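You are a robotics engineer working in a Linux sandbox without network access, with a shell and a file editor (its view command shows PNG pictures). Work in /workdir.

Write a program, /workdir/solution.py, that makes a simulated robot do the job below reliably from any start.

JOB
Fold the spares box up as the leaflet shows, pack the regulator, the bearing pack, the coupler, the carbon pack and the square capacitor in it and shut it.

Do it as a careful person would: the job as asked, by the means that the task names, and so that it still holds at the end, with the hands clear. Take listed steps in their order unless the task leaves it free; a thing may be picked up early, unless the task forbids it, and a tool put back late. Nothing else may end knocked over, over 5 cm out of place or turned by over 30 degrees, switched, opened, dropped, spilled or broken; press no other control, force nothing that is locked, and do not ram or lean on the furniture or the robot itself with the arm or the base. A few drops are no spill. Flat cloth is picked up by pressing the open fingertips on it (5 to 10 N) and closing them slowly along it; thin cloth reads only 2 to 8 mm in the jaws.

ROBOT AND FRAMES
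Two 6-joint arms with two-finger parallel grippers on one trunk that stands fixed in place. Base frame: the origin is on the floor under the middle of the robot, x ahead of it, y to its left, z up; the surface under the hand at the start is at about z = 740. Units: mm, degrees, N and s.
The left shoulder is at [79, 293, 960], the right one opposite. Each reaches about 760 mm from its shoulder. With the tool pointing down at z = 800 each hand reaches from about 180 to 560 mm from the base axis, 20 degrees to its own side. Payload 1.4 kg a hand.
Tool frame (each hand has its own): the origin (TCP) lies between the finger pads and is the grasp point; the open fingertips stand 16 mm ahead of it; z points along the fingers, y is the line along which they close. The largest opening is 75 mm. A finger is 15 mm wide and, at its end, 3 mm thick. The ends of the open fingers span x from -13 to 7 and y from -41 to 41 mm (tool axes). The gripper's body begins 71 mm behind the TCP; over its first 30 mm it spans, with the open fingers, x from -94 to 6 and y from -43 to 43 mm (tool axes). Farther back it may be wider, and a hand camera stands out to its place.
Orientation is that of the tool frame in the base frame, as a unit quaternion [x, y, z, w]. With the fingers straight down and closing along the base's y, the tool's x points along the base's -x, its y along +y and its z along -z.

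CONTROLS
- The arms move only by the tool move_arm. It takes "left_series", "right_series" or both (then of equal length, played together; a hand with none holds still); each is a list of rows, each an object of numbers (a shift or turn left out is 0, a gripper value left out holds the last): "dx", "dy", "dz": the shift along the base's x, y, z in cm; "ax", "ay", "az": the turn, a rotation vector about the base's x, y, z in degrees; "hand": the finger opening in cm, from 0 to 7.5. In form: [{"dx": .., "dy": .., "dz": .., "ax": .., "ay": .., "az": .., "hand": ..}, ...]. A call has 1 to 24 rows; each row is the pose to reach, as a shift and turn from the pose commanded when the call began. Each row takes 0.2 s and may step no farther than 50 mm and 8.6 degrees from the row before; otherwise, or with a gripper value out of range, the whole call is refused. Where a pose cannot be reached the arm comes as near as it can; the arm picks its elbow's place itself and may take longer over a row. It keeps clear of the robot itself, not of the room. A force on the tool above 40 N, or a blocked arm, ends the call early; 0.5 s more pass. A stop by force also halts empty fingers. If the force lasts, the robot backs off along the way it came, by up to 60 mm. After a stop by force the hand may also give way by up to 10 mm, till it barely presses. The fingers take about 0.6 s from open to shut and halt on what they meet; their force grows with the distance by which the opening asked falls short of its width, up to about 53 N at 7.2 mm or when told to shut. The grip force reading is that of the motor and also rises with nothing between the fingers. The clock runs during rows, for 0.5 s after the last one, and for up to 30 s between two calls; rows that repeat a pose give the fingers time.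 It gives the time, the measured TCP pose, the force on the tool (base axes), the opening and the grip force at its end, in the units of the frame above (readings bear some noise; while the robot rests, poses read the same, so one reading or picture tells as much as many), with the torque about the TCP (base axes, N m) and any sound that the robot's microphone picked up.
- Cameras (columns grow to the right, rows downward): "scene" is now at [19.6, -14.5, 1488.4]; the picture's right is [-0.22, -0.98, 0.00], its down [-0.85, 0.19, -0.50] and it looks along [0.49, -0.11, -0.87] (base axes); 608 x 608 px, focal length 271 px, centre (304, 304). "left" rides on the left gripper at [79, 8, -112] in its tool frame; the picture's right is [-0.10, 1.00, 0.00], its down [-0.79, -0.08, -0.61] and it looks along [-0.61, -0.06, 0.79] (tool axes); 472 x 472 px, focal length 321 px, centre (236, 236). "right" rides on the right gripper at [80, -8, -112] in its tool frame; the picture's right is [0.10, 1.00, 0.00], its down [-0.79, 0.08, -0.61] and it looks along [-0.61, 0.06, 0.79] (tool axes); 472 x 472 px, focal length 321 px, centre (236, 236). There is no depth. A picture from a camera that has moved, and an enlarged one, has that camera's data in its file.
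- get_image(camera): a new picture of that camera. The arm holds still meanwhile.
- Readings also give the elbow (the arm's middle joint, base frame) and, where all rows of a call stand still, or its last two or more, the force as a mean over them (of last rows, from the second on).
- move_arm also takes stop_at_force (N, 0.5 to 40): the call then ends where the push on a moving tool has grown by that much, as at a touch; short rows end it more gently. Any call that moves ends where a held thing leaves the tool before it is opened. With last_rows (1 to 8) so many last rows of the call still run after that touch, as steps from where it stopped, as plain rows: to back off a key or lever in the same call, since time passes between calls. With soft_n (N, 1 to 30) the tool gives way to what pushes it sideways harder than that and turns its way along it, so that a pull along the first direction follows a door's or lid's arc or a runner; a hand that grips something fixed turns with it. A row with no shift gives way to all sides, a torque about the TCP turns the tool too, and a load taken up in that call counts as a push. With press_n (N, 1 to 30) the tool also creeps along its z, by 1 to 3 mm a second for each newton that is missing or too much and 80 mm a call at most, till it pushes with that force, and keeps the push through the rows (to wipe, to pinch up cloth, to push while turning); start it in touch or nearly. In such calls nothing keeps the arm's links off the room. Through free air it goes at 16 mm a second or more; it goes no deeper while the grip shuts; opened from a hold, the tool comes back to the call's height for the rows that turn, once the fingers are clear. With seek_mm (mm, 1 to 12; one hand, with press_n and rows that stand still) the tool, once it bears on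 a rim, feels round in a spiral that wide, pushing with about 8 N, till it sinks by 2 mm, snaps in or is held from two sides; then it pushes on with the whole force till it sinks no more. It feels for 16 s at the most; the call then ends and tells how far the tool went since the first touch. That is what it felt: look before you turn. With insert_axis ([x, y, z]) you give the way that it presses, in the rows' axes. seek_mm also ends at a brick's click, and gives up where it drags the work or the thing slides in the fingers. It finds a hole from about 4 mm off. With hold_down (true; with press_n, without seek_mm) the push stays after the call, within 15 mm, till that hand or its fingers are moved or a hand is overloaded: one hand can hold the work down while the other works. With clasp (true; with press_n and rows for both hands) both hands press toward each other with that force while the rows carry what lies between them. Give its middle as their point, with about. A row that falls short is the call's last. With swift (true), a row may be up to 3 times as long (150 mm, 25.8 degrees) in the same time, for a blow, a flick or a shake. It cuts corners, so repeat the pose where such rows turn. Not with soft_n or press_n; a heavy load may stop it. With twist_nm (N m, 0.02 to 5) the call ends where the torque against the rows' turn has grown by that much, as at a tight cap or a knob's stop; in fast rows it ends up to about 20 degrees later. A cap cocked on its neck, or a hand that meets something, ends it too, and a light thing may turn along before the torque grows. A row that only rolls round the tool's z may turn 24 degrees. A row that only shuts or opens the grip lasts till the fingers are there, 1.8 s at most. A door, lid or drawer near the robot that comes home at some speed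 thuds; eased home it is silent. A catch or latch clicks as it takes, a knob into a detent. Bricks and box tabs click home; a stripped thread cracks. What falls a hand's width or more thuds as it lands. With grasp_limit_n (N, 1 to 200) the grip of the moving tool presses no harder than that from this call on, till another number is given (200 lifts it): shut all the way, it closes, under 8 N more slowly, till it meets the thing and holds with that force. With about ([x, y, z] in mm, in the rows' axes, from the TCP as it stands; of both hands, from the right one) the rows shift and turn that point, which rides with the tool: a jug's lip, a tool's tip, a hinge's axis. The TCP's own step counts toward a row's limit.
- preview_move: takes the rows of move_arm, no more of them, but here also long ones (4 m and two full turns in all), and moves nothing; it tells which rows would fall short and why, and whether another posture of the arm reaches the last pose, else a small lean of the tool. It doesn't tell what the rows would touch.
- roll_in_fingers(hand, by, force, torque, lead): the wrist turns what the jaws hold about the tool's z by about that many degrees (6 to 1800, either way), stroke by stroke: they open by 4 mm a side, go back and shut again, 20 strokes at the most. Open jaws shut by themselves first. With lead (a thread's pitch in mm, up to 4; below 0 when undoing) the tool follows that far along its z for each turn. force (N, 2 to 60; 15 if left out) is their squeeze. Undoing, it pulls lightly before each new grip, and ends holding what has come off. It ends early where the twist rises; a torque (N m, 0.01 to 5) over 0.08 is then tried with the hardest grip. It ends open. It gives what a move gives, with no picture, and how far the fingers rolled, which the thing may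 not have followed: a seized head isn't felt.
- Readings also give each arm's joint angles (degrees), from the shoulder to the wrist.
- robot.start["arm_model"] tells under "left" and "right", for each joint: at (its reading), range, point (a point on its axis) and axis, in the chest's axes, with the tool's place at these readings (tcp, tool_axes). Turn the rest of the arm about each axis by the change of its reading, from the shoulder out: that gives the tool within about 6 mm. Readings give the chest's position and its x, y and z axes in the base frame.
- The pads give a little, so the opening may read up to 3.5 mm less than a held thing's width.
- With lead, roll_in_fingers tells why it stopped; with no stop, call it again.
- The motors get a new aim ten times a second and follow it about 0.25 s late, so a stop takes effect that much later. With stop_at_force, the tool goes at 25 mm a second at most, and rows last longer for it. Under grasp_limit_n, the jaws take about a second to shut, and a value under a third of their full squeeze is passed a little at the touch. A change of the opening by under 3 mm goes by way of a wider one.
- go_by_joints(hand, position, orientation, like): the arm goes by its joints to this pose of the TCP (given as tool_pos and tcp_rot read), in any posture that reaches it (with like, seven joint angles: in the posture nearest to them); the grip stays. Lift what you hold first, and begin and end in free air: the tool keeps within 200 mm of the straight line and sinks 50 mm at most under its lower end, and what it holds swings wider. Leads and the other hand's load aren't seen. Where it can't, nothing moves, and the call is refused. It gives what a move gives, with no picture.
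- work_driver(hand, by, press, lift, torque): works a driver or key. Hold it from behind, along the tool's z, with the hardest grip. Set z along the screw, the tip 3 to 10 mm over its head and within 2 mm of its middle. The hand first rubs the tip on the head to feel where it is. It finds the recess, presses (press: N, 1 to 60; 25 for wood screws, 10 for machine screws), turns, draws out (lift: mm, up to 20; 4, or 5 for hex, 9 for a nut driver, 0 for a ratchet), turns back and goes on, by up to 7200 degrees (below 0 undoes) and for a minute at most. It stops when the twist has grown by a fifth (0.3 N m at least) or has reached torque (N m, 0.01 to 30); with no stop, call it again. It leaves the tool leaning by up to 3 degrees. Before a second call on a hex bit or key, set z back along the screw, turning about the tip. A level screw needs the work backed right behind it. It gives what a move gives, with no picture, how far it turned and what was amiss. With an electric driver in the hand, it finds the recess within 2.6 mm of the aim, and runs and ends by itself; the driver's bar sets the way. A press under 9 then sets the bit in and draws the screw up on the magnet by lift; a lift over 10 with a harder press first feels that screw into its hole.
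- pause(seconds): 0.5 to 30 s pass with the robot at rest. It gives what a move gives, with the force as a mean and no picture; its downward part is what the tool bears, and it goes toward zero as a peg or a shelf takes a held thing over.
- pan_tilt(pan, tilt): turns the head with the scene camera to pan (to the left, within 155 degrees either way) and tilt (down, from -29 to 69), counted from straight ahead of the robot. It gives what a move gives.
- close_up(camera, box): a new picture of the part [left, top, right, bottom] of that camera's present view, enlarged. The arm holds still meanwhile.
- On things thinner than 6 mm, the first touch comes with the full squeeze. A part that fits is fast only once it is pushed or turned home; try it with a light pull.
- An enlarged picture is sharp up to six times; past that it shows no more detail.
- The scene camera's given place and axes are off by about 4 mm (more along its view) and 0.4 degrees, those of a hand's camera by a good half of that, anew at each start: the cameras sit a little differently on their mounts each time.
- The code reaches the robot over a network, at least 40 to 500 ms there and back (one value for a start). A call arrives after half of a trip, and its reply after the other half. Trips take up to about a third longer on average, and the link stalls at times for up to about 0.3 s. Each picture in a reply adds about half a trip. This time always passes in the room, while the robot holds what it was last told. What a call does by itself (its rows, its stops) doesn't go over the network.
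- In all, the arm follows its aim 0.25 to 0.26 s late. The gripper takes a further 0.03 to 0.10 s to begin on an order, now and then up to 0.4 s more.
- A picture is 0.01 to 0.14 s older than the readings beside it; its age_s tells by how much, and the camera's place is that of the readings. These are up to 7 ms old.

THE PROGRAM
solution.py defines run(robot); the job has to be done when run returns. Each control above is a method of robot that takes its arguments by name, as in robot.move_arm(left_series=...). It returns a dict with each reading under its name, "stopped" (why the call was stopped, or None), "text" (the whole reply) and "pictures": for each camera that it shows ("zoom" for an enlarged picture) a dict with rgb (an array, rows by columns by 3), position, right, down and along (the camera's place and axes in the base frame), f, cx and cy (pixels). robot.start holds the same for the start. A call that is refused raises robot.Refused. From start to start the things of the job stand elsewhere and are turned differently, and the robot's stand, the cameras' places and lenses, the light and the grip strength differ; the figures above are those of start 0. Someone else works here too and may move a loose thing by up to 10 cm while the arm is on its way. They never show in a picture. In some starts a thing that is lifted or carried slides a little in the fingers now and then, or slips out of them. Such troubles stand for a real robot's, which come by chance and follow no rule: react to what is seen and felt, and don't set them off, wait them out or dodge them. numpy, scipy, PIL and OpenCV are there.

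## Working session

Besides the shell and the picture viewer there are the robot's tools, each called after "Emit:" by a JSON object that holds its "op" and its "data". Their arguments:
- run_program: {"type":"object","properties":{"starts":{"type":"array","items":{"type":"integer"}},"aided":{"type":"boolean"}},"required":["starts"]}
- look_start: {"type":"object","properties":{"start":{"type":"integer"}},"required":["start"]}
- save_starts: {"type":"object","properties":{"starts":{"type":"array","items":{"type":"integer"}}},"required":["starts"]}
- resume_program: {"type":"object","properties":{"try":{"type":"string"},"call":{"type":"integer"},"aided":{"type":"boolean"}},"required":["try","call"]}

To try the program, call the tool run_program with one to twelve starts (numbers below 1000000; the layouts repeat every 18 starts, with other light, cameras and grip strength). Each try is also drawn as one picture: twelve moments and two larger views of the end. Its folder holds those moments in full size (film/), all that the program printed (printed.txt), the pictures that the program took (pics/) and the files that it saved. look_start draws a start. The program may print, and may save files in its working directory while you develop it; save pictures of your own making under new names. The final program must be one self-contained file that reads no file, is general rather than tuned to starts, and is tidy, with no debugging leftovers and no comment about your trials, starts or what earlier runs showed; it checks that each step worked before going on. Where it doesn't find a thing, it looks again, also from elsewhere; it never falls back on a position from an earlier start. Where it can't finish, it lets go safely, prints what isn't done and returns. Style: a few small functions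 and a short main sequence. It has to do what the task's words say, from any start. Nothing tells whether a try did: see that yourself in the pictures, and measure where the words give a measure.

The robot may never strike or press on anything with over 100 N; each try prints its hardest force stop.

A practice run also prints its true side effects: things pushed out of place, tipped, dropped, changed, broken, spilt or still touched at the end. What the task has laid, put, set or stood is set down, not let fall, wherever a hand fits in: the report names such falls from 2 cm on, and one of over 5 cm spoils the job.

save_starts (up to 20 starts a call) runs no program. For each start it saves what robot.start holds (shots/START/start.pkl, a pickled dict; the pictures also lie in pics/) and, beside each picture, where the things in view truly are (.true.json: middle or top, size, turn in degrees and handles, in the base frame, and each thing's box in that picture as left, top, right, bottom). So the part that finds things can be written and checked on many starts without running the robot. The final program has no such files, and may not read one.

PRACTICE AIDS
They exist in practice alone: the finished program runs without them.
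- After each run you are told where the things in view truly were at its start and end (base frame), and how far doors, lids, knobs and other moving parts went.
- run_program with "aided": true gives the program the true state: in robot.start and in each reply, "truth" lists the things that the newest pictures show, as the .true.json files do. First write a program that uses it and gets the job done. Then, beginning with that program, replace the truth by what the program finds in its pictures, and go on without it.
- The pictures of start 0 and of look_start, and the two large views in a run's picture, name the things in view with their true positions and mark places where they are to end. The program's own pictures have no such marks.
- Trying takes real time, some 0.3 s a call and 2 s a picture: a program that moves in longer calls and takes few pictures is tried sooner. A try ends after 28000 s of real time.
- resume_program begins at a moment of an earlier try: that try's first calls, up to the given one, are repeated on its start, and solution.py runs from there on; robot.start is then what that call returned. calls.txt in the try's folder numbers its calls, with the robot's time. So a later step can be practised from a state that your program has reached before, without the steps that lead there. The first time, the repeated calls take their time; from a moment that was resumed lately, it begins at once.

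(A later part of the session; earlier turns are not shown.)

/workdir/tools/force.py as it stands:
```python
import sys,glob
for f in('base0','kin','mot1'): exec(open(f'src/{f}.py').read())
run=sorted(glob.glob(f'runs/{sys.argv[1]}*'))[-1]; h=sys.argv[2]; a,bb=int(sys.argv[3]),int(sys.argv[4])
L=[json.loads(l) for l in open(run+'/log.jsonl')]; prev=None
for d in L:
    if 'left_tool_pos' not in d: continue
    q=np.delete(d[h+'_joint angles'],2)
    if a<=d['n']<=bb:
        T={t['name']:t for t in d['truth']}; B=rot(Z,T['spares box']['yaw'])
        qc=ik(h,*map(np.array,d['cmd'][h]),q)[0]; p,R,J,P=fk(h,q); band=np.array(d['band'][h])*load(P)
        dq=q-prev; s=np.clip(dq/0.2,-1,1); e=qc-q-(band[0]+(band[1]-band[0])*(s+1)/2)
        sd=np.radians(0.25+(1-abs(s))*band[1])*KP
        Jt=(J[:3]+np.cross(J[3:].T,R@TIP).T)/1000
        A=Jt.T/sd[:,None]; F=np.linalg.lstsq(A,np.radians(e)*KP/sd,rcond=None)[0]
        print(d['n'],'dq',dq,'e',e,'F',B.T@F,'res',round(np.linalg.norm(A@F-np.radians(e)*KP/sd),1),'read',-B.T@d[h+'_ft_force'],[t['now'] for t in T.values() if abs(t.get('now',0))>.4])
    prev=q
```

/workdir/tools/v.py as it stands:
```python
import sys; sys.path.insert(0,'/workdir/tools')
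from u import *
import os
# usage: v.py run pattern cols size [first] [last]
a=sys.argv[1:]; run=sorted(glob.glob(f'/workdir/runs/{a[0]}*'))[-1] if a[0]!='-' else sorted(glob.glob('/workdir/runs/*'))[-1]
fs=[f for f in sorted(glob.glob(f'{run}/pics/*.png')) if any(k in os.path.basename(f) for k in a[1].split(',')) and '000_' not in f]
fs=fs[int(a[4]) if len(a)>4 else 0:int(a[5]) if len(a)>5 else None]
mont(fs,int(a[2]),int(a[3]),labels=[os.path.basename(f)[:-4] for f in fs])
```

Emit:
{"op": "resume_program", "data": {"try": "012_start12", "call": 49, "aided": true}}

```text
start 12: the program ran to its end; ended at 158 s after 77 calls; force stops 0; side effects: spares box is still touched; spares box right side is still touched; picture: runs/014_start12/film.png
truly, at the start (base frame, mm): spares box middle [421.0, -156.0, 741.0], turned 153.0 degrees; regulator middle [669.0, -109.0, 756.0], turned -48.0 degrees; spares box inside top [420.0, -157.0, 743.0], turned 153.0 degrees; bearing pack middle [592.0, 174.0, 749.0], turned 11.0 degrees; coupler middle [712.0, -67.0, 750.0], turned 134.0 degrees; carbon pack middle [556.0, 54.0, 750.0], turned 9.0 degrees; square capacitor middle [629.0, 18.0, 757.0], turned -178.0 degrees; spares box back wall middle [373.0, -250.0, 741.0], turned to -0.0 degrees (shut 90.0, open 0.0); spares box left back ear middle [476.0, -302.0, 741.0], turned to 0.0 degrees (shut 90.0, open 0.0); spares box lid middle [327.0, -339.0, 741.0], turned to 0.0 degrees (shut 90.0, open 0.0); spares box right back ear middle [270.0, -197.0, 741.0], turned to 0.0 degrees (shut 90.0, open 0.0); spares box left side middle [524.0, -209.0, 741.0], turned to 0.0 degrees (shut 90.0, open 0.0); spares box right side middle [318.0, -103.0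, 741.0], turned to 0.0 degrees (shut 90.0, open 0.0); spares box left lid wing middle [419.0, -390.0, 741.0], turned to 0.0 degrees (shut 90.0, open 0.0); spares box right lid wing middle [232.0, -294.0, 741.0], turned to 0.0 degrees (shut 90.0, open 0.0); spares box front wall middle [469.0, -62.0, 741.0], turned to -0.0 degrees (shut 90.0, open 0.0)
truly, at the end (base frame, mm): spares box middle [421.0, -109.0, 741.0], turned 153.0 degrees; regulator middle [669.0, -109.0, 756.0], turned -48.0 degrees; spares box inside top [421.0, -110.0, 743.0], turned 153.0 degrees; bearing pack middle [592.0, 174.0, 749.0], turned 11.0 degrees; coupler middle [712.0, -67.0, 750.0], turned 134.0 degrees; carbon pack middle [557.0, 57.0, 750.0], turned 5.0 degrees; square capacitor middle [629.0, 18.0, 757.0], turned -178.0 degrees; spares box right front ear middle [377.0, 35.0, 762.0], turned to -0.0 degrees (shut 90.0, open 0.0); spares box left side middle [524.0, -162.0, 742.0], turned to 0.7 degrees (shut 90.0, open 0.0); spares box right side middle [328.0, -61.0, 762.0], turned to 56.4 degrees (shut 90.0, open 0.0); spares box left back ear middle [476.0, -255.0, 742.0], turned to 0.2 degrees (shut 90.0, open 0.0); spares box back wall middle [373.0, -203.0, 742.0], turned to 0.2 degrees (shut 90.0, open 0.0); spares box front wall middle [470.0, -15.0, 742.0], turned to 0.0 degrees (shut 90.0, open 0.0); spares box wall top middle [482.0, 10.0, 742.0], turned to -0.0 degrees (shut 90.0, open 0.0); spares box inner wall middle [495.0, 34.0, 742.0], turned to -0.0 degrees (shut 90.0, open 0.0); spares box left front ear middle [573.0, -66.0, 742.0], turned to -0.0 degrees (shut 90.0, open 0.0)
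truly, parts that move: spares box back wall turns from 90 (shut) to 0 (open) degrees: -0 at the start, -0 to 0.3 on the way, 0.2 at the end; spares box left back ear turns from 90 (shut) to 0 (open) degrees: 0 at the start, 0 to 0.2 on the way, 0.2 at the end; spares box lid turns from 90 (shut) to 0 (open) degrees: 0 at the start, 0 to 0 on the way, 0 at the end; spares box right back ear turns from 90 (shut) to 0 (open) degrees: 0 at the start, 0 to 0.2 on the way, 0.2 at the end; spares box left side turns from 90 (shut) to 0 (open) degrees: 0 at the start, 0 to 0.7 on the way, 0.7 at the end; spares box right side turns from 90 (shut) to 0 (open) degrees: 0 at the start, 0 to 63.2 on the way, 56.4 at the end; spares box left lid wing turns from 90 (shut) to 0 (open) degrees: 0 at the start, 0 to 0 on the way, 0 at the end; spares box right lid wing turns from 90 (shut) to 0 (open) degrees: 0 at the start, 0 to 0 on the way, 0 at the end
[57] box [418.0, -110.0, 741.0] 154.0 t0 rs=15.9
20 [-3.   0.3  3.7] .0] 154.0 t0 rs=27.0
30 [-1.8  0.5  0.2] .0] 154.0 t0 rs=32.3
40 [ 0.5  0.4 -3.3] .0 t0 ls=0.3 rs=36.7
50 [ 3.9  0.2 -5.8] w=0.3 ls=0.5 rs=41.1
60 [ 5.8 -0.1 -6.9] .0 t0 ls=0.5 rs=47.8
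released [70] box [418.0, -110.0, 741.0] 154.0 t0 ls=0.5 rs=23.1
[71] box [418.0, -110.0, 741.0] 154.0 t0 ls=0.5 rs=23.1
30 [-5.7 -0.4  3.1] .0 t0 ls=0.5 rs=38.0
40 [-4.5 -0.6  0.3] .0 t0 ls=0.5 rs=44.3
50 [-0.3 -0.8 -3.2] w=0.3 ls=0.5 rs=46.6
60 [ 3.  -0.8 -5.7] w=0.3 ls=0.6 rs=49.9
70 [ 5.2 -0.9 -6.7] .0 t0 ls=0.6 rs=55.2
80 [ 8.1 -2.  -6.4] w=0.3 ls=0.6 rs=58.8
90 [11.9 -2.8 -8.7] .0 t0 ls=0.7 rs=61.2
released [88] box [419.0, -110.0, 741.0] 154.0 t0 ls=0.7 rs=39.3
[89] box [419.0, -110.0, 741.0] 154.0 t0 ls=0.7 rs=39.3
60 [-0.7 -2.9 -0.5] .0 t0 ls=0.7 rs=57.8
70 [ 3.3 -3.  -2.7] .0 t0 ls=0.7 rs=59.0
80 [ 7.5 -3.2 -5.4] .0 t0 ls=0.7 rs=61.1
90 [11.8 -3.  -8.6] .0 t0 ls=0.7 rs=61.6
100 [ 14.9  -3.8 -10.9] .0 t0 ls=0.7 rs=63.2
110 [ 17.9  -4.1 -14.3] .0 t0 ls=0.7 rs=62.6
120 [ 20.4  -5.1 -17.3] .0 t0 ls=0.7 rs=62.7
released [106] box [420.0, -109.0, 741.0] 153.0 t0 ls=0.7 rs=52.5
[107] box [420.0, -109.0, 741.0] 153.0 t0 ls=0.7 rs=52.5
90 [10.2 -6.9 -9.3] .0 t0 ls=0.7 rs=61.8
100 [ 14.4  -6.2 -10.7] .0 t0 ls=0.7 rs=62.6
110 [ 17.5  -6.  -14.2] .0 t0 ls=0.7 rs=62.6
120 [ 20.1  -6.3 -17. ] .0 t0 ls=0.7 rs=62.6
130 [ 22.5  -6.7 -19.7] .0 t0 ls=0.7 rs=61.8
140 [ 24.1  -7.8 -21.2] .0 t0 ls=0.7 rs=61.0
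150 [ 25.9  -7.9 -19.6] .0 t0 ls=0.7 rs=61.3
released [124] box [421.0, -109.0, 741.0] 153.0 t0 ls=0.7 rs=56.6
[125] box [421.0, -109.0, 741.0] 153.0 t0 ls=0.7 rs=56.6
[126] box [421.0, -109.0, 741.0] 153.0 t0 ls=0.7 rs=56.4
```

```bash
cd /workdir; python3 tools/v.py - _ 6 300 -4; python3 tools/force.py 014 left 56 160 | sed 's/dq.* F /F /; s/read \[[^]]*\]//'
```

```text
57 F [-1.2 -0.3 -1.2] res 0.9  [15.9]
59 F [-3.2  0.4  0.9] res 1.6  [27.0]
61 F [-1.7  0.   3.3] res 1.5  [32.3]
63 F [-1.7 -0.   4.2] res 1.1  [36.7]
65 F [-1.4  0.1  4.8] res 2.1  [0.5, 41.1]
67 F [-2.8 -0.   3.2] res 2.0  [0.5, 47.8]
70 F [-0.1  0.1 -0.1] res 1.5  [0.5, 23.1]
71 F [ 0.  -0.2 -0.3] res 1.3  [0.5, 23.1]
73 F [-0.9  1.   3.1] res 1.3  [0.5, 38.0]
75 F [-1.   0.3  4. ] res 1.4  [0.5, 44.3]
77 F [-0.5  0.1  5.1] res 0.8  [0.5, 46.6]
79 F [-1.4  0.   4.2] res 2.5  [0.6, 49.9]
81 F [-0.1 -0.3  7.1] res 1.1  [0.6, 55.2]
83 F [-3.8  0.8  0.5] res 2.4  [0.6, 58.8]
85 F [-4.8 -0.1  0.1] res 2.5  [0.7, 61.2]
88 F [-0.6 -0.  -0.4] res 2.8  [0.7, 39.3]
89 F [ 3.6 -0.1  6.1] res 0.6  [0.7, 39.3]
91 F [-1.9  1.1  2.5] res 1.5  [0.7, 57.8]
93 F [-2.2  0.4  3. ] res 1.7  [0.7, 59.0]
95 F [-5.1  0.2 -0. ] res 0.7  [0.7, 61.1]
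97 F [-4.7 -0.2  0.4] res 1.9  [0.7, 61.6]
99 F [-5.5 -0.  -1. ] res 2.5  [0.7, 63.2]
101 F [-6.3 -0.6 -0.6] res 1.8  [0.7, 62.6]
103 F [-6.6 -0.4 -0.8] res 2.6  [0.7, 62.7]
106 F [-0.1  0.6  2.4] res 2.1  [0.7, 52.5]
107 F [0.4 0.3 4.1] res 1.4  [0.7, 52.5]
109 F [-3.8  0.3  1.3] res 2.4  [0.7, 61.8]
111 F [-4.9  0.2 -0.5] res 4.3  [0.7, 62.6]
113 F [-6.1 -0.1 -0.7] res 0.9  [0.7, 62.6]
115 F [-5.  -0.6 -0.1] res 3.1  [0.7, 62.6]
117 F [-6.4  0.5 -1.5] res 3.7  [0.7, 61.8]
119 F [-4.6 -0.9 -0.2] res 4.2  [0.7, 61.0]
121 F [-7.7 -0.  -4.4] res 0.4  [0.7, 61.3]
124 F [-2.   0.8  2.6] res 2.3  [0.7, 56.6]
125 F [0.8 0.7 4.7] res 1.3  [0.7, 56.6]
126 F [-1.9  1.   1.8] res 1.2  [0.7, 56.4]
```

```bash
cd /workdir; ls; ls runs src tools; cat src/base0.py src/kin.py
```

```text
pics
runs
shots
solution.py
src
start0
tools
view
runs:
002_start1
003_start1
004_start16
005_start16
006_start12
007_start12
008_start12
009_start12
010_start12
011_start12
012_start12
013_start12
014_start12

src:
base0.py
e1.py
e2.py
e3.py
kin.py
mot1.py

tools:
__pycache__
flatfit.py
force.py
fric.py
kin0.py
lay.py
top.py
u.py
v.py
import numpy as np, json, cv2
from scipy.spatial.transform import Rotation as Rot
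np.set_printoptions(precision=1,suppress=True,linewidth=200)
H=('left','right')
def rot(ax,deg): 
    ax=np.asarray(ax,float); return Rot.from_rotvec(ax/np.linalg.norm(ax)*np.radians(deg)).as_matrix()
def rv(R): return np.degrees(Rot.from_matrix(R).as_rotvec())
DOWN=np.diag([-1.,1,-1]); Z=np.array([0,0,1.])
def ori(yaw,lean=0,toward=0):
    """tool down, turned by yaw, tips leaning toward the heading 'toward'"""
    t=np.radians(toward); return rot([np.sin(t),-np.cos(t),0],lean)@rot(Z,yaw)@DOWN
class Short(Exception): pass
class Bot:
    def __init__(s,robot):
        s.robot=robot; s.r=robot.start; s.cmd={h:s.pose(h) for h in H}; s.n=0; s.log=open('log.jsonl','w')
    def pose(s,h): return np.array(s.r[h+'_tool_pos']),Rot.from_quat(s.r[h+'_tcp_rot']).as_matrix()
    def call(s,name,**k):
        r=getattr(s.robot,name)(**k); s.n+=1
        if 'left_tool_pos' in r: s.r=r
        s.last=r
        return r
    def rec(s,tag=''):
        d={k:v for k,v in s.last.items() if k not in('pictures',)}; d['n']=s.n; d['tag']=tag
        d['cmd']={h:[s.cmd[h][0].tolist(),s.cmd[h][1].tolist()] for h in H}
        s.log.write(json.dumps(d)+'\n'); s.log.flush()
    def go(s,step=30,astep=6,grip=None,hold=0,**k):
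        paths={h:k.pop(h) for h in H if h in k}
        paths={h:(p if isinstance(p,list) else [p]) for h,p in paths.items()}
        seq={h:[] for h in paths}; cur={h:s.cmd[h] for h in paths}
        for i in range(len(next(iter(paths.values())))):
            tg={h:(np.asarray(paths[h][i][0],float),paths[h][i][1]) for h in paths}
            n=max(1,*[int(np.ceil(max(np.linalg.norm(tg[h][0]-cur[h][0])/step,np.linalg.norm(rv(tg[h][1]@cur[h][1].T))/astep))) for h in paths])
            for h in paths:
                w=rv(tg[h][1]@cur[h][1].T)
                for j in range(1,n+1): seq[h].append((cur[h][0]+(tg[h][0]-cur[h][0])*j/n,Rot.from_rotvec(np.radians(w*j/n)).as_matrix()@cur[h][1]))
                cur[h]=tg[h]
        for h in seq: seq[h]+=[seq[h][-1]]*hold
        N=len(next(iter(seq.values())))
        for a in range(0,N,24):
            kw=dict(k)
            for h in seq:
                rows=[]
                for p,R in seq[h][a:a+24]:
                    d=(p-s.cmd[h][0])/10; w=rv(R@s.cmd[h][1].T)
                    row=dict(zip(('dx','dy','dz','ax','ay','az'),map(float,[*d,*w])))
                    if grip is not None: row['hand']=(grip[h] if isinstance(grip,dict) else grip)/10
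                    rows.append(row)
                kw[h+'_series']=rows
            pv=s.robot.preview_move(**{a:v for a,v in kw.items() if 'series' in a}); s.n+=1
            if 'short' in pv['text'] and 'no row' not in pv['text'].lower(): print('PREVIEW',pv['text'][:400]); raise Short()
            r=s.call('move_arm',**kw)
            for h in seq: s.cmd[h]=seq[h][a:a+24][-1]
            notes=[l for l in r['text'].split('\n') if not any(l.startswith(k) for k in ('left_','right_','clock','chest','head','stops so')) and 'joints allow' not in l]
            if notes: print('  #',s.n,notes)
            if 'commanded pose is now' in r['text']:
                for h in H: s.cmd[h]=s.pose(h)
            s.rec()
            if r['stopped']: break
        return r
    def err(s,h):
        p,R=s.pose(h); return f"{h[0]} p{p} dp{p-s.cmd[h][0]} dr{rv(R@s.cmd[h][1].T)} F{np.array(s.r[h+'_ft_force'])}"
    def img(s,c,tag=''):
        r=s.call('get_image',camera=c); s.rec(tag); return r['pictures'][c]
    def zoom(s,X,half,tag=''):
        p=s.robot.start['pictures'].get('scene') or s.scene
        d=np.asarray(X,float)-p['position']; z=d@p['along']
        u,v=p['cx']+p['f']*(d@p['right'])/z,p['cy']+p['f']*(d@p['down'])/z; w=half*p['f']/z
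        r=s.call('close_up',camera='scene',box=[int(u-w),int(v-w),int(u-w)+int(2*w),int(v-w)+int(2*w)]); s.rec(tag); return r['pictures']['zoom']
    def truth(s): return {t['name']:t for t in (getattr(s,'last',None) or s.r).get('truth',[])}
    def state(s):
        T=s.truth(); b=T.get('spares box',{})
        return f"[{s.n}] box {b.get('centre')} {b.get('yaw')} t{b.get('tilt')} "+' '.join(f"{''.join(w[0] for w in n.split()[2:])}={t['now']:.1f}" for n,t in sorted(T.items()) if 'now' in t and abs(t['now'])>0.25)
# joints at readings (0,0,90,0,90,0): points and axes for the right arm; the left one turns joints 1, 5 and 6 the other way
Q0=np.array([0,0,90,0,90,0.])
QMIN=np.array([-148,-88,2,-88,2,-118.]); QMAX=np.array([173,118,175,88,178,118.])
JP=np.array([[60,0,919],[80,0,960],[80,0,1224],[325,0,1284],[399,0,1284],[434.2,0,1284.]])
JA=np.array([[0,0,1],[0,1,0],[0,1,0],[0,1,0],[0,0,-1],[1,0,0.]])
TCP0=np.array([565.3,0,1240]); R0=np.array([[0,0,1],[0,1,0],[-1,0,0.]])
SG={'right':np.ones(6),'left':np.array([-1,1,1,1,-1,-1.])}; BY={'right':np.array([0,-300.,0]),'left':np.array([0,300.,0])}
def _r(a,d):
    t=np.radians(d); K=np.array([[0,-a[2],a[1]],[a[2],0,-a[0]],[-a[1],a[0],0]]); return np.eye(3)+np.sin(t)*K+(1-np.cos(t))*K@K
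def fk(h,q):
    R=np.eye(3); t=np.zeros(3); P=[];A=[]
    for i in range(6):
        a=JA[i]*SG[h][i]; P.append(R@JP[i]+t+BY[h]); A.append(R@a)
        r=_r(a,q[i]-Q0[i]); t=t+R@(JP[i]-r@JP[i]); R=R@r
    p=R@TCP0+t+BY[h]; P=np.array(P);A=np.array(A)
    return p,R@R0,np.vstack([np.cross(A,p-P).T,A.T]),P
def ik(h,p,R,q=None):
    if q is None:
        d=p-BY[h]-JP[0]; q=np.array([SG[h][0]*np.degrees(np.arctan2(d[1],d[0])),30,90,50,90,0.])
    q=np.array(q,float)
    for _ in range(60):
        pp,RR,J,_=fk(h,q); e=np.r_[p-pp,Rot.from_matrix(R@RR.T).as_rotvec()*200]; J=J*np.array([1,1,1,200,200,200])[:,None]
        if np.abs(e).max()<0.02: break
        d=np.degrees(np.linalg.solve(J.T@J+25*np.eye(6),J.T@e)); q=np.clip(q+d*min(1,20/np.abs(d).max()),QMIN,QMAX)
    return q,np.linalg.norm(e)
```

```bash
cd /workdir; cat src/mot1.py src/e3.py; cat tools/u.py tools/v.py tools/flatfit.py
```

```text
BAND=np.array([.45,1.25,1.1,1.1,1.0,.7]); KP=np.array([80,80,80,10,10,10.])
TIP=np.array([0,0,16.])
class B2(Bot):
    """poses are those of the fingertip; off[h] = (shift, rotation) from read to true"""
    def __init__(s,robot,saved=None):
        Bot.__init__(s,robot); s.off={h:(np.zeros(3),np.eye(3)) for h in H}; s.sgn={h:np.zeros(6) for h in H}
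        s.des={h:s.tip(h) for h in H}; s.F={h:np.zeros(3) for h in H}; s.band={h:np.array([-BAND,BAND]) for h in H}
        if saved:
            d=[d for d in map(json.loads,open('/workdir/runs/%s/log.jsonl'%saved[0])) if d['n']<=saved[1]]
            s.n=saved[1]; s.r=[x for x in d if 'left_tool_pos' in x][-1]; s.last=d[-1]
            for x in d: s.log.write(json.dumps(x)+'\n')
            d=d[-1]
            for k in ('cmd','off','des'): setattr(s,k,{h:tuple(map(np.array,d[k][h])) for h in H})
            s.sgn={h:np.array(d['sgn'][h]) for h in H}; s.F={h:np.array(d['F'][h]) for h in H}; s.band={h:np.array(d['band'][h]) for h in H}
            s.scene={k:np.array(v) for k,v in d['scene'].items()}
        else: s.scene={k:v for k,v in robot.start['pictures']['scene'].items() if k!='rgb'}
    def rec(s,tag=''):
        d={k:v for k,v in s.last.items() if k not in('pictures',)}; d['n']=s.n; d['tag']=tag
        for k in ('cmd','off','des','sgn','F','scene','band'): d[k]=getattr(s,k)
        s.log.write(json.dumps(d,default=lambda a:a.tolist())+'\n'); s.log.flush()
    def q(s,h): return np.delete(s.r[h+'_joint angles'],2)
    def tip(s,h):
        p,R=s.pose(h); R=s.off[h][1]@R; return p+s.off[h][0]+R@TIP,R
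    def sync(s,h,p,R):
        s.call('go_by_joints',hand=h,position=list(map(float,p)),orientation=Rot.from_matrix(R).as_quat().tolist()); s.cmd[h]=(np.array(p,float),R); s.des[h]=s.tip(h); s.rec()
    def mv(s,step=25,astep=5,grip=None,hold=0,**k):
        """waypoints (p,R[,force])"""
        paths={h:k.pop(h) for h in H if h in k}
        paths={h:(p if isinstance(p,list) else [p]) for h,p in paths.items()}
        seq={h:[] for h in paths}; cur={h:(*s.des[h],s.F[h]) for h in paths}
        for i in range(len(next(iter(paths.values())))):
            tg={h:(np.asarray(w[0],float),w[1],np.asarray(w[2] if len(w)>2 else [0,0,0],float)) for h in paths for w in [paths[h][i]]}
            n=max(1,*[int(np.ceil(max(np.linalg.norm(tg[h][0]-cur[h][0])/step,np.linalg.norm(tg[h][2]-cur[h][2])/3,np.linalg.norm(rv(tg[h][1]@cur[h][1].T))/astep)-1e-6)) for h in paths])
            for h in paths:
                w=rv(tg[h][1]@cur[h][1].T)
                for j in range(1,n+1): seq[h].append((cur[h][0]+(tg[h][0]-cur[h][0])*j/n,Rot.from_rotvec(np.radians(w*j/n)).as_matrix()@cur[h][1],cur[h][2]+(tg[h][2]-cur[h][2])*j/n))
                cur[h]=tg[h]
        out={}
        for h in seq:
            q=s.q(h); out[h]=[]
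            for p,R,F in seq[h]:
                qd,e=ik(h,p-R@TIP-s.off[h][0],s.off[h][1].T@R,q)
                if e>1: print('  !! unreachable',h,p,qd,e)
                pp,RR,J,P=fk(h,qd); band=s.band[h]*load(P)
                s.sgn[h]=np.clip(s.sgn[h]+(qd-q)/0.15,-1,1); q=qd
                tau=J.T@np.r_[F,np.cross(RR@TIP,F)]/1000
                out[h].append(fk(h,np.clip(qd+band[0]+(band[1]-band[0])*(s.sgn[h]+1)/2+np.degrees(tau/KP),QMIN+.5,QMAX-.5))[:2])
            s.des[h]=cur[h][:2]; s.F[h]=cur[h][2]
        return s.go(step=49,astep=8.5,grip=grip,hold=hold,**out,**k)
    def ident(s):
        qc={h:ik(h,*s.cmd[h],s.q(h))[0] for h in H}; E={h:[] for h in H}; d=np.array([2,4,-4,4,4,4.])
        for sg in (1,-1,1,-1):
            s.go(step=10,astep=2,**{h:fk(h,qc[h]+sg*d)[:2] for h in H})
            for h in H: E[h].append((qc[h]+sg*d-s.q(h))/load(fk(h,qc[h])[3]))
        for h in H:
            e=np.array(E[h]); print(h,np.round(e,2).tolist()); s.band[h]=np.sort([e[2],e[1::2].mean(0)],0); s.des[h]=s.tip(h); s.sgn[h]=-np.sign(d)
    def je(s,h):
        return ik(h,*s.cmd[h],s.q(h))[0]-s.q(h)
    def e(s,h):
        p,R=s.tip(h); return f"{h[0]} tip{s.inbox(p)} dp{s.B.T@(p-s.des[h][0])} dr{rv(R@s.des[h][1].T)} F{np.round(s.r[h+'_ft_force'])}"
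    def setbox(s):
        t=s.truth().get('spares box')
        if t: s.c=np.array([*t['centre'][:2],740.]); s.yaw=t['yaw']; s.B=rot(Z,s.yaw)
    def at(s,x,y,z): return s.c+s.B@np.array([x,y,z],float)
    def inbox(s,p): return s.B.T@(p-s.c)
    def look(s,half=190,y=0,tag=''):
        s.zoom(s.at(0,y,0),half,tag); s.setbox(); print(tag,s.state())
    def calib(s,h):
        import sys; sys.path.insert(0,'/workdir/tools'); import flatfit
        p=s.img(h); p['pivot']=s.pose(h)[0]; x,m,e,vis,sd=flatfit.fit(p,s.c,s.yaw); print('calib',h,x,m,sd)
        s.off[h]=(x[:3],Rot.from_rotvec(np.radians(x[3:])).as_matrix()); s.des[h]=s.tip(h)
def frame(z,y):
    z=np.asarray(z,float)/np.linalg.norm(z); y=np.asarray(y,float); y=y-z*(y@z); y/=np.linalg.norm(y); return np.c_[np.cross(y,z),y,z]
def load(P): return np.array([1,np.interp(np.hypot(*(P[5]-P[0])[:2]),[330,500],[1,1.6]),1,1,1,1])
def run(robot):
  try:
    b=B2(robot,('012_start12',49)); b.setbox()
    def RL(l): l=np.radians(l); return b.B@frame([-np.sin(l),0.15,-np.cos(l)],[-1,0,0])
    lean=35; R=RL(lean); y=-60; g=30; o=R[:,1]*g/2; d=15; zt=np.array([-np.sin(np.radians(lean)),-np.cos(np.radians(lean))])
    b.mv(left=(b.at(125,y,28),R))
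    b.mv(left=(b.at(150,y,20)+o,R),grip=g,hold=3)
    b.mv(left=(b.at(145,y,3)+o,R))
    def pt(a,f=4):
        t=np.radians(a); e=np.array([np.cos(t),np.sin(t)]); n=np.array([-e[1],e[0]])
        p=48*e+d*zt if a<90-lean else (48-d)*e
        p=p-1.5*n; F=f*n-(1.5*e if a<45 and f else 0)
        return (b.at(87.5+p[0],y,4+p[1])+o,R,b.B@[F[0],0,F[1]])
    b.mv(left=pt(15,0),step=5); print(b.state())
    a0=20
    for top in (60,90,120,150):
        for a in range(a0,top+1,10):
            b.mv(left=pt(a,3.5),step=4)
            print(a,b.B.T@(b.tip('left')[0]-b.des['left'][0]),b.state()[-20:])
        b.img('left')
        b.mv(left=[pt(a,0) for a in range(top,top-50,-10)],step=5); print('released',b.state()); a0=top-30
        b.call('pause',seconds=3); b.rec(); print(b.state())
    b.call('pause',seconds=20); b.rec(); print(b.state())
  except Short: pass
import numpy as np, json, cv2, glob
from PIL import Image
np.set_printoptions(precision=1,suppress=True,linewidth=180)
def load(f):
    f=f[:-4] if f.endswith('.png') else f
    p={k:(np.array(v) if isinstance(v,list) else v) for k,v in json.load(open(f+'.json')).items()}
    p['rgb']=np.array(Image.open(f+'.png').convert('RGB')); return p
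def proj(p,X):
    d=np.asarray(X,float)-p['position']; z=d@p['along']
    return np.stack([p['cx']+p['f']*(d@p['right'])/z,p['cy']+p['f']*(d@p['down'])/z],-1)
def ray(p,u,v): return p['along']+p['right']*(u-p['cx'])/p['f']+p['down']*(v-p['cy'])/p['f']
def onz(p,u,v,z):
    r=ray(p,u,v); return p['position']+r*(z-p['position'][2])/r[2]
def rect(p,o,ex,ey,xr,yr,s):
    xs=np.arange(xr[0],xr[1],1/s); ys=np.arange(yr[1],yr[0],-1/s)
    X=np.asarray(o,float)+xs[None,:,None]*np.asarray(ex)+ys[:,None,None]*np.asarray(ey)
    uv=(proj(p,X)-0.5).astype(np.float32)
    uv[(X-p['position'])@p['along']<=0]=-1
    return cv2.remap(p['rgb'],uv[...,0],uv[...,1],cv2.INTER_CUBIC)
def grid(im,xr,yr,s,st):
    for x in range(int(np.ceil(xr[0]/st))*st,xr[1],st):
        u=int((x-xr[0])*s); cv2.line(im,(u,0),(u,10),(255,255,0)); cv2.putText(im,str(x),(u-10,22),0,0.35,(255,255,0))
        for y in range(int(np.ceil(yr[0]/st))*st,yr[1],st): cv2.circle(im,(u,int((yr[1]-y)*s)),1,(255,255,255),-1)
    for y in range(int(np.ceil(yr[0]/st))*st,yr[1],st):
        v=int((yr[1]-y)*s); cv2.line(im,(0,v),(10,v),(255,255,0)); cv2.putText(im,str(y),(12,v+4),0,0.35,(255,255,0))
    return im
def save(im,n='a'): Image.fromarray(im).save(f'/workdir/view/{n}.png')
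def mont(ims,cols,size=None,n='a',labels=None):
    ims=[np.array(Image.open(i).convert('RGB')) if isinstance(i,str) else i for i in ims]
    if size: ims=[cv2.resize(i,(size,int(size*i.shape[0]/i.shape[1])),interpolation=cv2.INTER_AREA) for i in ims]
    h=max(i.shape[0] for i in ims); w=max(i.shape[1] for i in ims)
    W=np.zeros((h*((len(ims)+cols-1)//cols),w*cols,3),np.uint8)
    for k,i in enumerate(ims):
        W[h*(k//cols):h*(k//cols)+i.shape[0],w*(k%cols):w*(k%cols)+i.shape[1]]=i
        if labels: cv2.putText(W,str(labels[k]),(w*(k%cols)+4,h*(k//cols)+16),0,0.5,(255,255,0),1)
    save(W,n)
import sys; sys.path.insert(0,'/workdir/tools')
from u import *
import os
# usage: v.py run pattern cols size [first] [last]
a=sys.argv[1:]; run=sorted(glob.glob(f'/workdir/runs/{a[0]}*'))[-1] if a[0]!='-' else sorted(glob.glob('/workdir/runs/*'))[-1]
fs=[f for f in sorted(glob.glob(f'{run}/pics/*.png')) if any(k in os.path.basename(f) for k in a[1].split(',')) and '000_' not in f]
fs=fs[int(a[4]) if len(a)>4 else 0:int(a[5]) if len(a)>5 else None]
mont(fs,int(a[2]),int(a[3]),labels=[os.path.basename(f)[:-4] for f in fs])
import sys; sys.path.insert(0,'/workdir/tools')
from u import *
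from scipy.spatial.transform import Rotation as Rot
from scipy.optimize import least_squares
from scipy.ndimage import map_coordinates
HALF=[(32,-183),(35,-186),(66,-186),(69,-183),(86,-183),(89.3,-130),(95.3,-130),(95.5,-138.7),(128.5,-138.7),(138,-118),(138,-78.2),(139.8,-78.2),(139.8,78.2),(138,78.2),(138,114),(128,134),(95,134),(95,129.6),(88,129.6),(88,136),(95,138),(102.5,143),(110,150.5),(119,163.5),(127.4,180),(127.4,261.5),(88,277.5),(88,283),(83,283),(71,324)]
OUT=np.array(HALF+[(-x,y) for x,y in HALF[::-1]])
SL=[np.array([(32,-78.2),(32,-73),(68.5,-73),(68.5,-78.2)]),np.array([(-68.5,-78.2),(-68.5,-73),(-32,-73),(-32,-78.2)])]
def samples(polys,st=4):
    P=[];N=[]
    for o in polys:
        for a,b in zip(o,np.roll(o,-1,0)):
            L=np.linalg.norm(b-a)
            if L<4.5: continue
            n=max(1,int(L/st)); t=(b-a)/L
            for k in range(n): P.append(a+(b-a)*(k+.5)/n); N.append([t[1],-t[0]])
    return np.array(P),np.array(N)
P2,N2=samples([OUT]+SL)
def moved(p,x):
    R=Rot.from_rotvec(np.radians(x[3:])).as_matrix(); q=dict(p)
    c=p.get('pivot',p['position'])
    q['position']=R@(p['position']-c)+c+x[:3]
    for k in('right','down','along'): q[k]=R@p[k]
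    return q
def fit(p,c,yaw,x0=None,ranges=(40,30,20,10,6,4,3)):
    a=np.radians(yaw); R=np.array([[np.cos(a),-np.sin(a)],[np.sin(a),np.cos(a)]])
    X=np.c_[P2@R.T+c[:2],np.full(len(P2),742.9)]; N=np.c_[N2@R.T,np.zeros(len(P2))]
    X[((p['position']-X)*N).sum(1)>0,2]=740.5
    im=cv2.GaussianBlur(p['rgb'].astype(np.float32),(0,0),0.8); S=im.sum(2)+20
    k=(im[...,0]-im[...,2])/S
    dark=cv2.dilate(cv2.morphologyEx((S<190).astype(np.uint8),cv2.MORPH_OPEN,np.ones((7,7))),np.ones((9,9)))
    x=np.zeros(6) if x0 is None else x0
    for rg in ranges:
        q=moved(p,x); uv=proj(q,X); t=proj(q,X+np.cross([0,0,1],N))-uv; n=np.c_[t[:,1],-t[:,0]]; n/=np.linalg.norm(n,axis=1)[:,None]
        n*=np.sign(((proj(q,X+N)-uv)*n).sum(1))[:,None]
        s=np.arange(-rg,rg+.1,.5); G=uv[:,None]+s[None,:,None]*n[:,None]-.5
        v=map_coordinates(k,[G[...,1],G[...,0]],order=1,cval=np.nan)
        bad=map_coordinates(dark,[G[...,1],G[...,0]],order=0,cval=1)>0
        v[bad]=np.nan
        g=np.nan_to_num(v[:,:-4]-v[:,4:]); j=g.argmax(1); ok=(g.max(1)>0.03)&((X-q['position'])@q['along']>20)
        tg=uv+s[j+2][:,None]*n
        f=lambda x:np.r_[((proj(moved(p,x),X[ok])-tg[ok])*n[ok]).sum(1),x*np.array([.05,.05,.05,.05,.05,.05])*max(1,rg/3)]
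        r=least_squares(f,x,loss='cauchy',f_scale=max(.7,rg/6)); x=r.x
    vis=p['rgb'].copy()
    for u,o in zip(proj(moved(p,x),X),ok):
        if np.abs(u).max()<2000: cv2.circle(vis,(int(u[0]),int(u[1])),1,(0,255,0) if o else (255,0,0),-1)
    sd=np.sqrt(np.diag(np.linalg.inv(r.jac.T@r.jac)))
    return x,ok.sum(),np.median(np.abs(r.fun)),vis,sd
if __name__=='__main__':
    run=sys.argv[1]; L={d['n']:d for d in map(json.loads,open(run+'/log.jsonl'))}; ims=[]
    for f in sorted(glob.glob(run+'/pics/*[t].png')):
        n=int(f.split('/')[-1][:3]); h=f.split('_')[-1][:-4]
        if n==0: continue
        p=load(f); d=L[max(k for k in L if k<=n and 'left_tool_pos' in L[k])]; p['pivot']=np.array(d[h+'_tool_pos'])
        b=[t for k in sorted(L) if k<=n+1 for t in L[k].get('truth',[]) if t['name']=='spares box'][-1]
        x,m,e,vis,sd=fit(p,np.array(b['centre']),b['yaw']); ims.append(vis)
        R=Rot.from_quat(d[h+'_tcp_rot']).as_matrix()
        print(n,h,x,'tool',R.T@x[:3],R.T@x[3:],m,round(e,2),'sd',sd[:3],np.delete(d[h+'_joint angles'],2).round())
    mont(ims,6,300)
```

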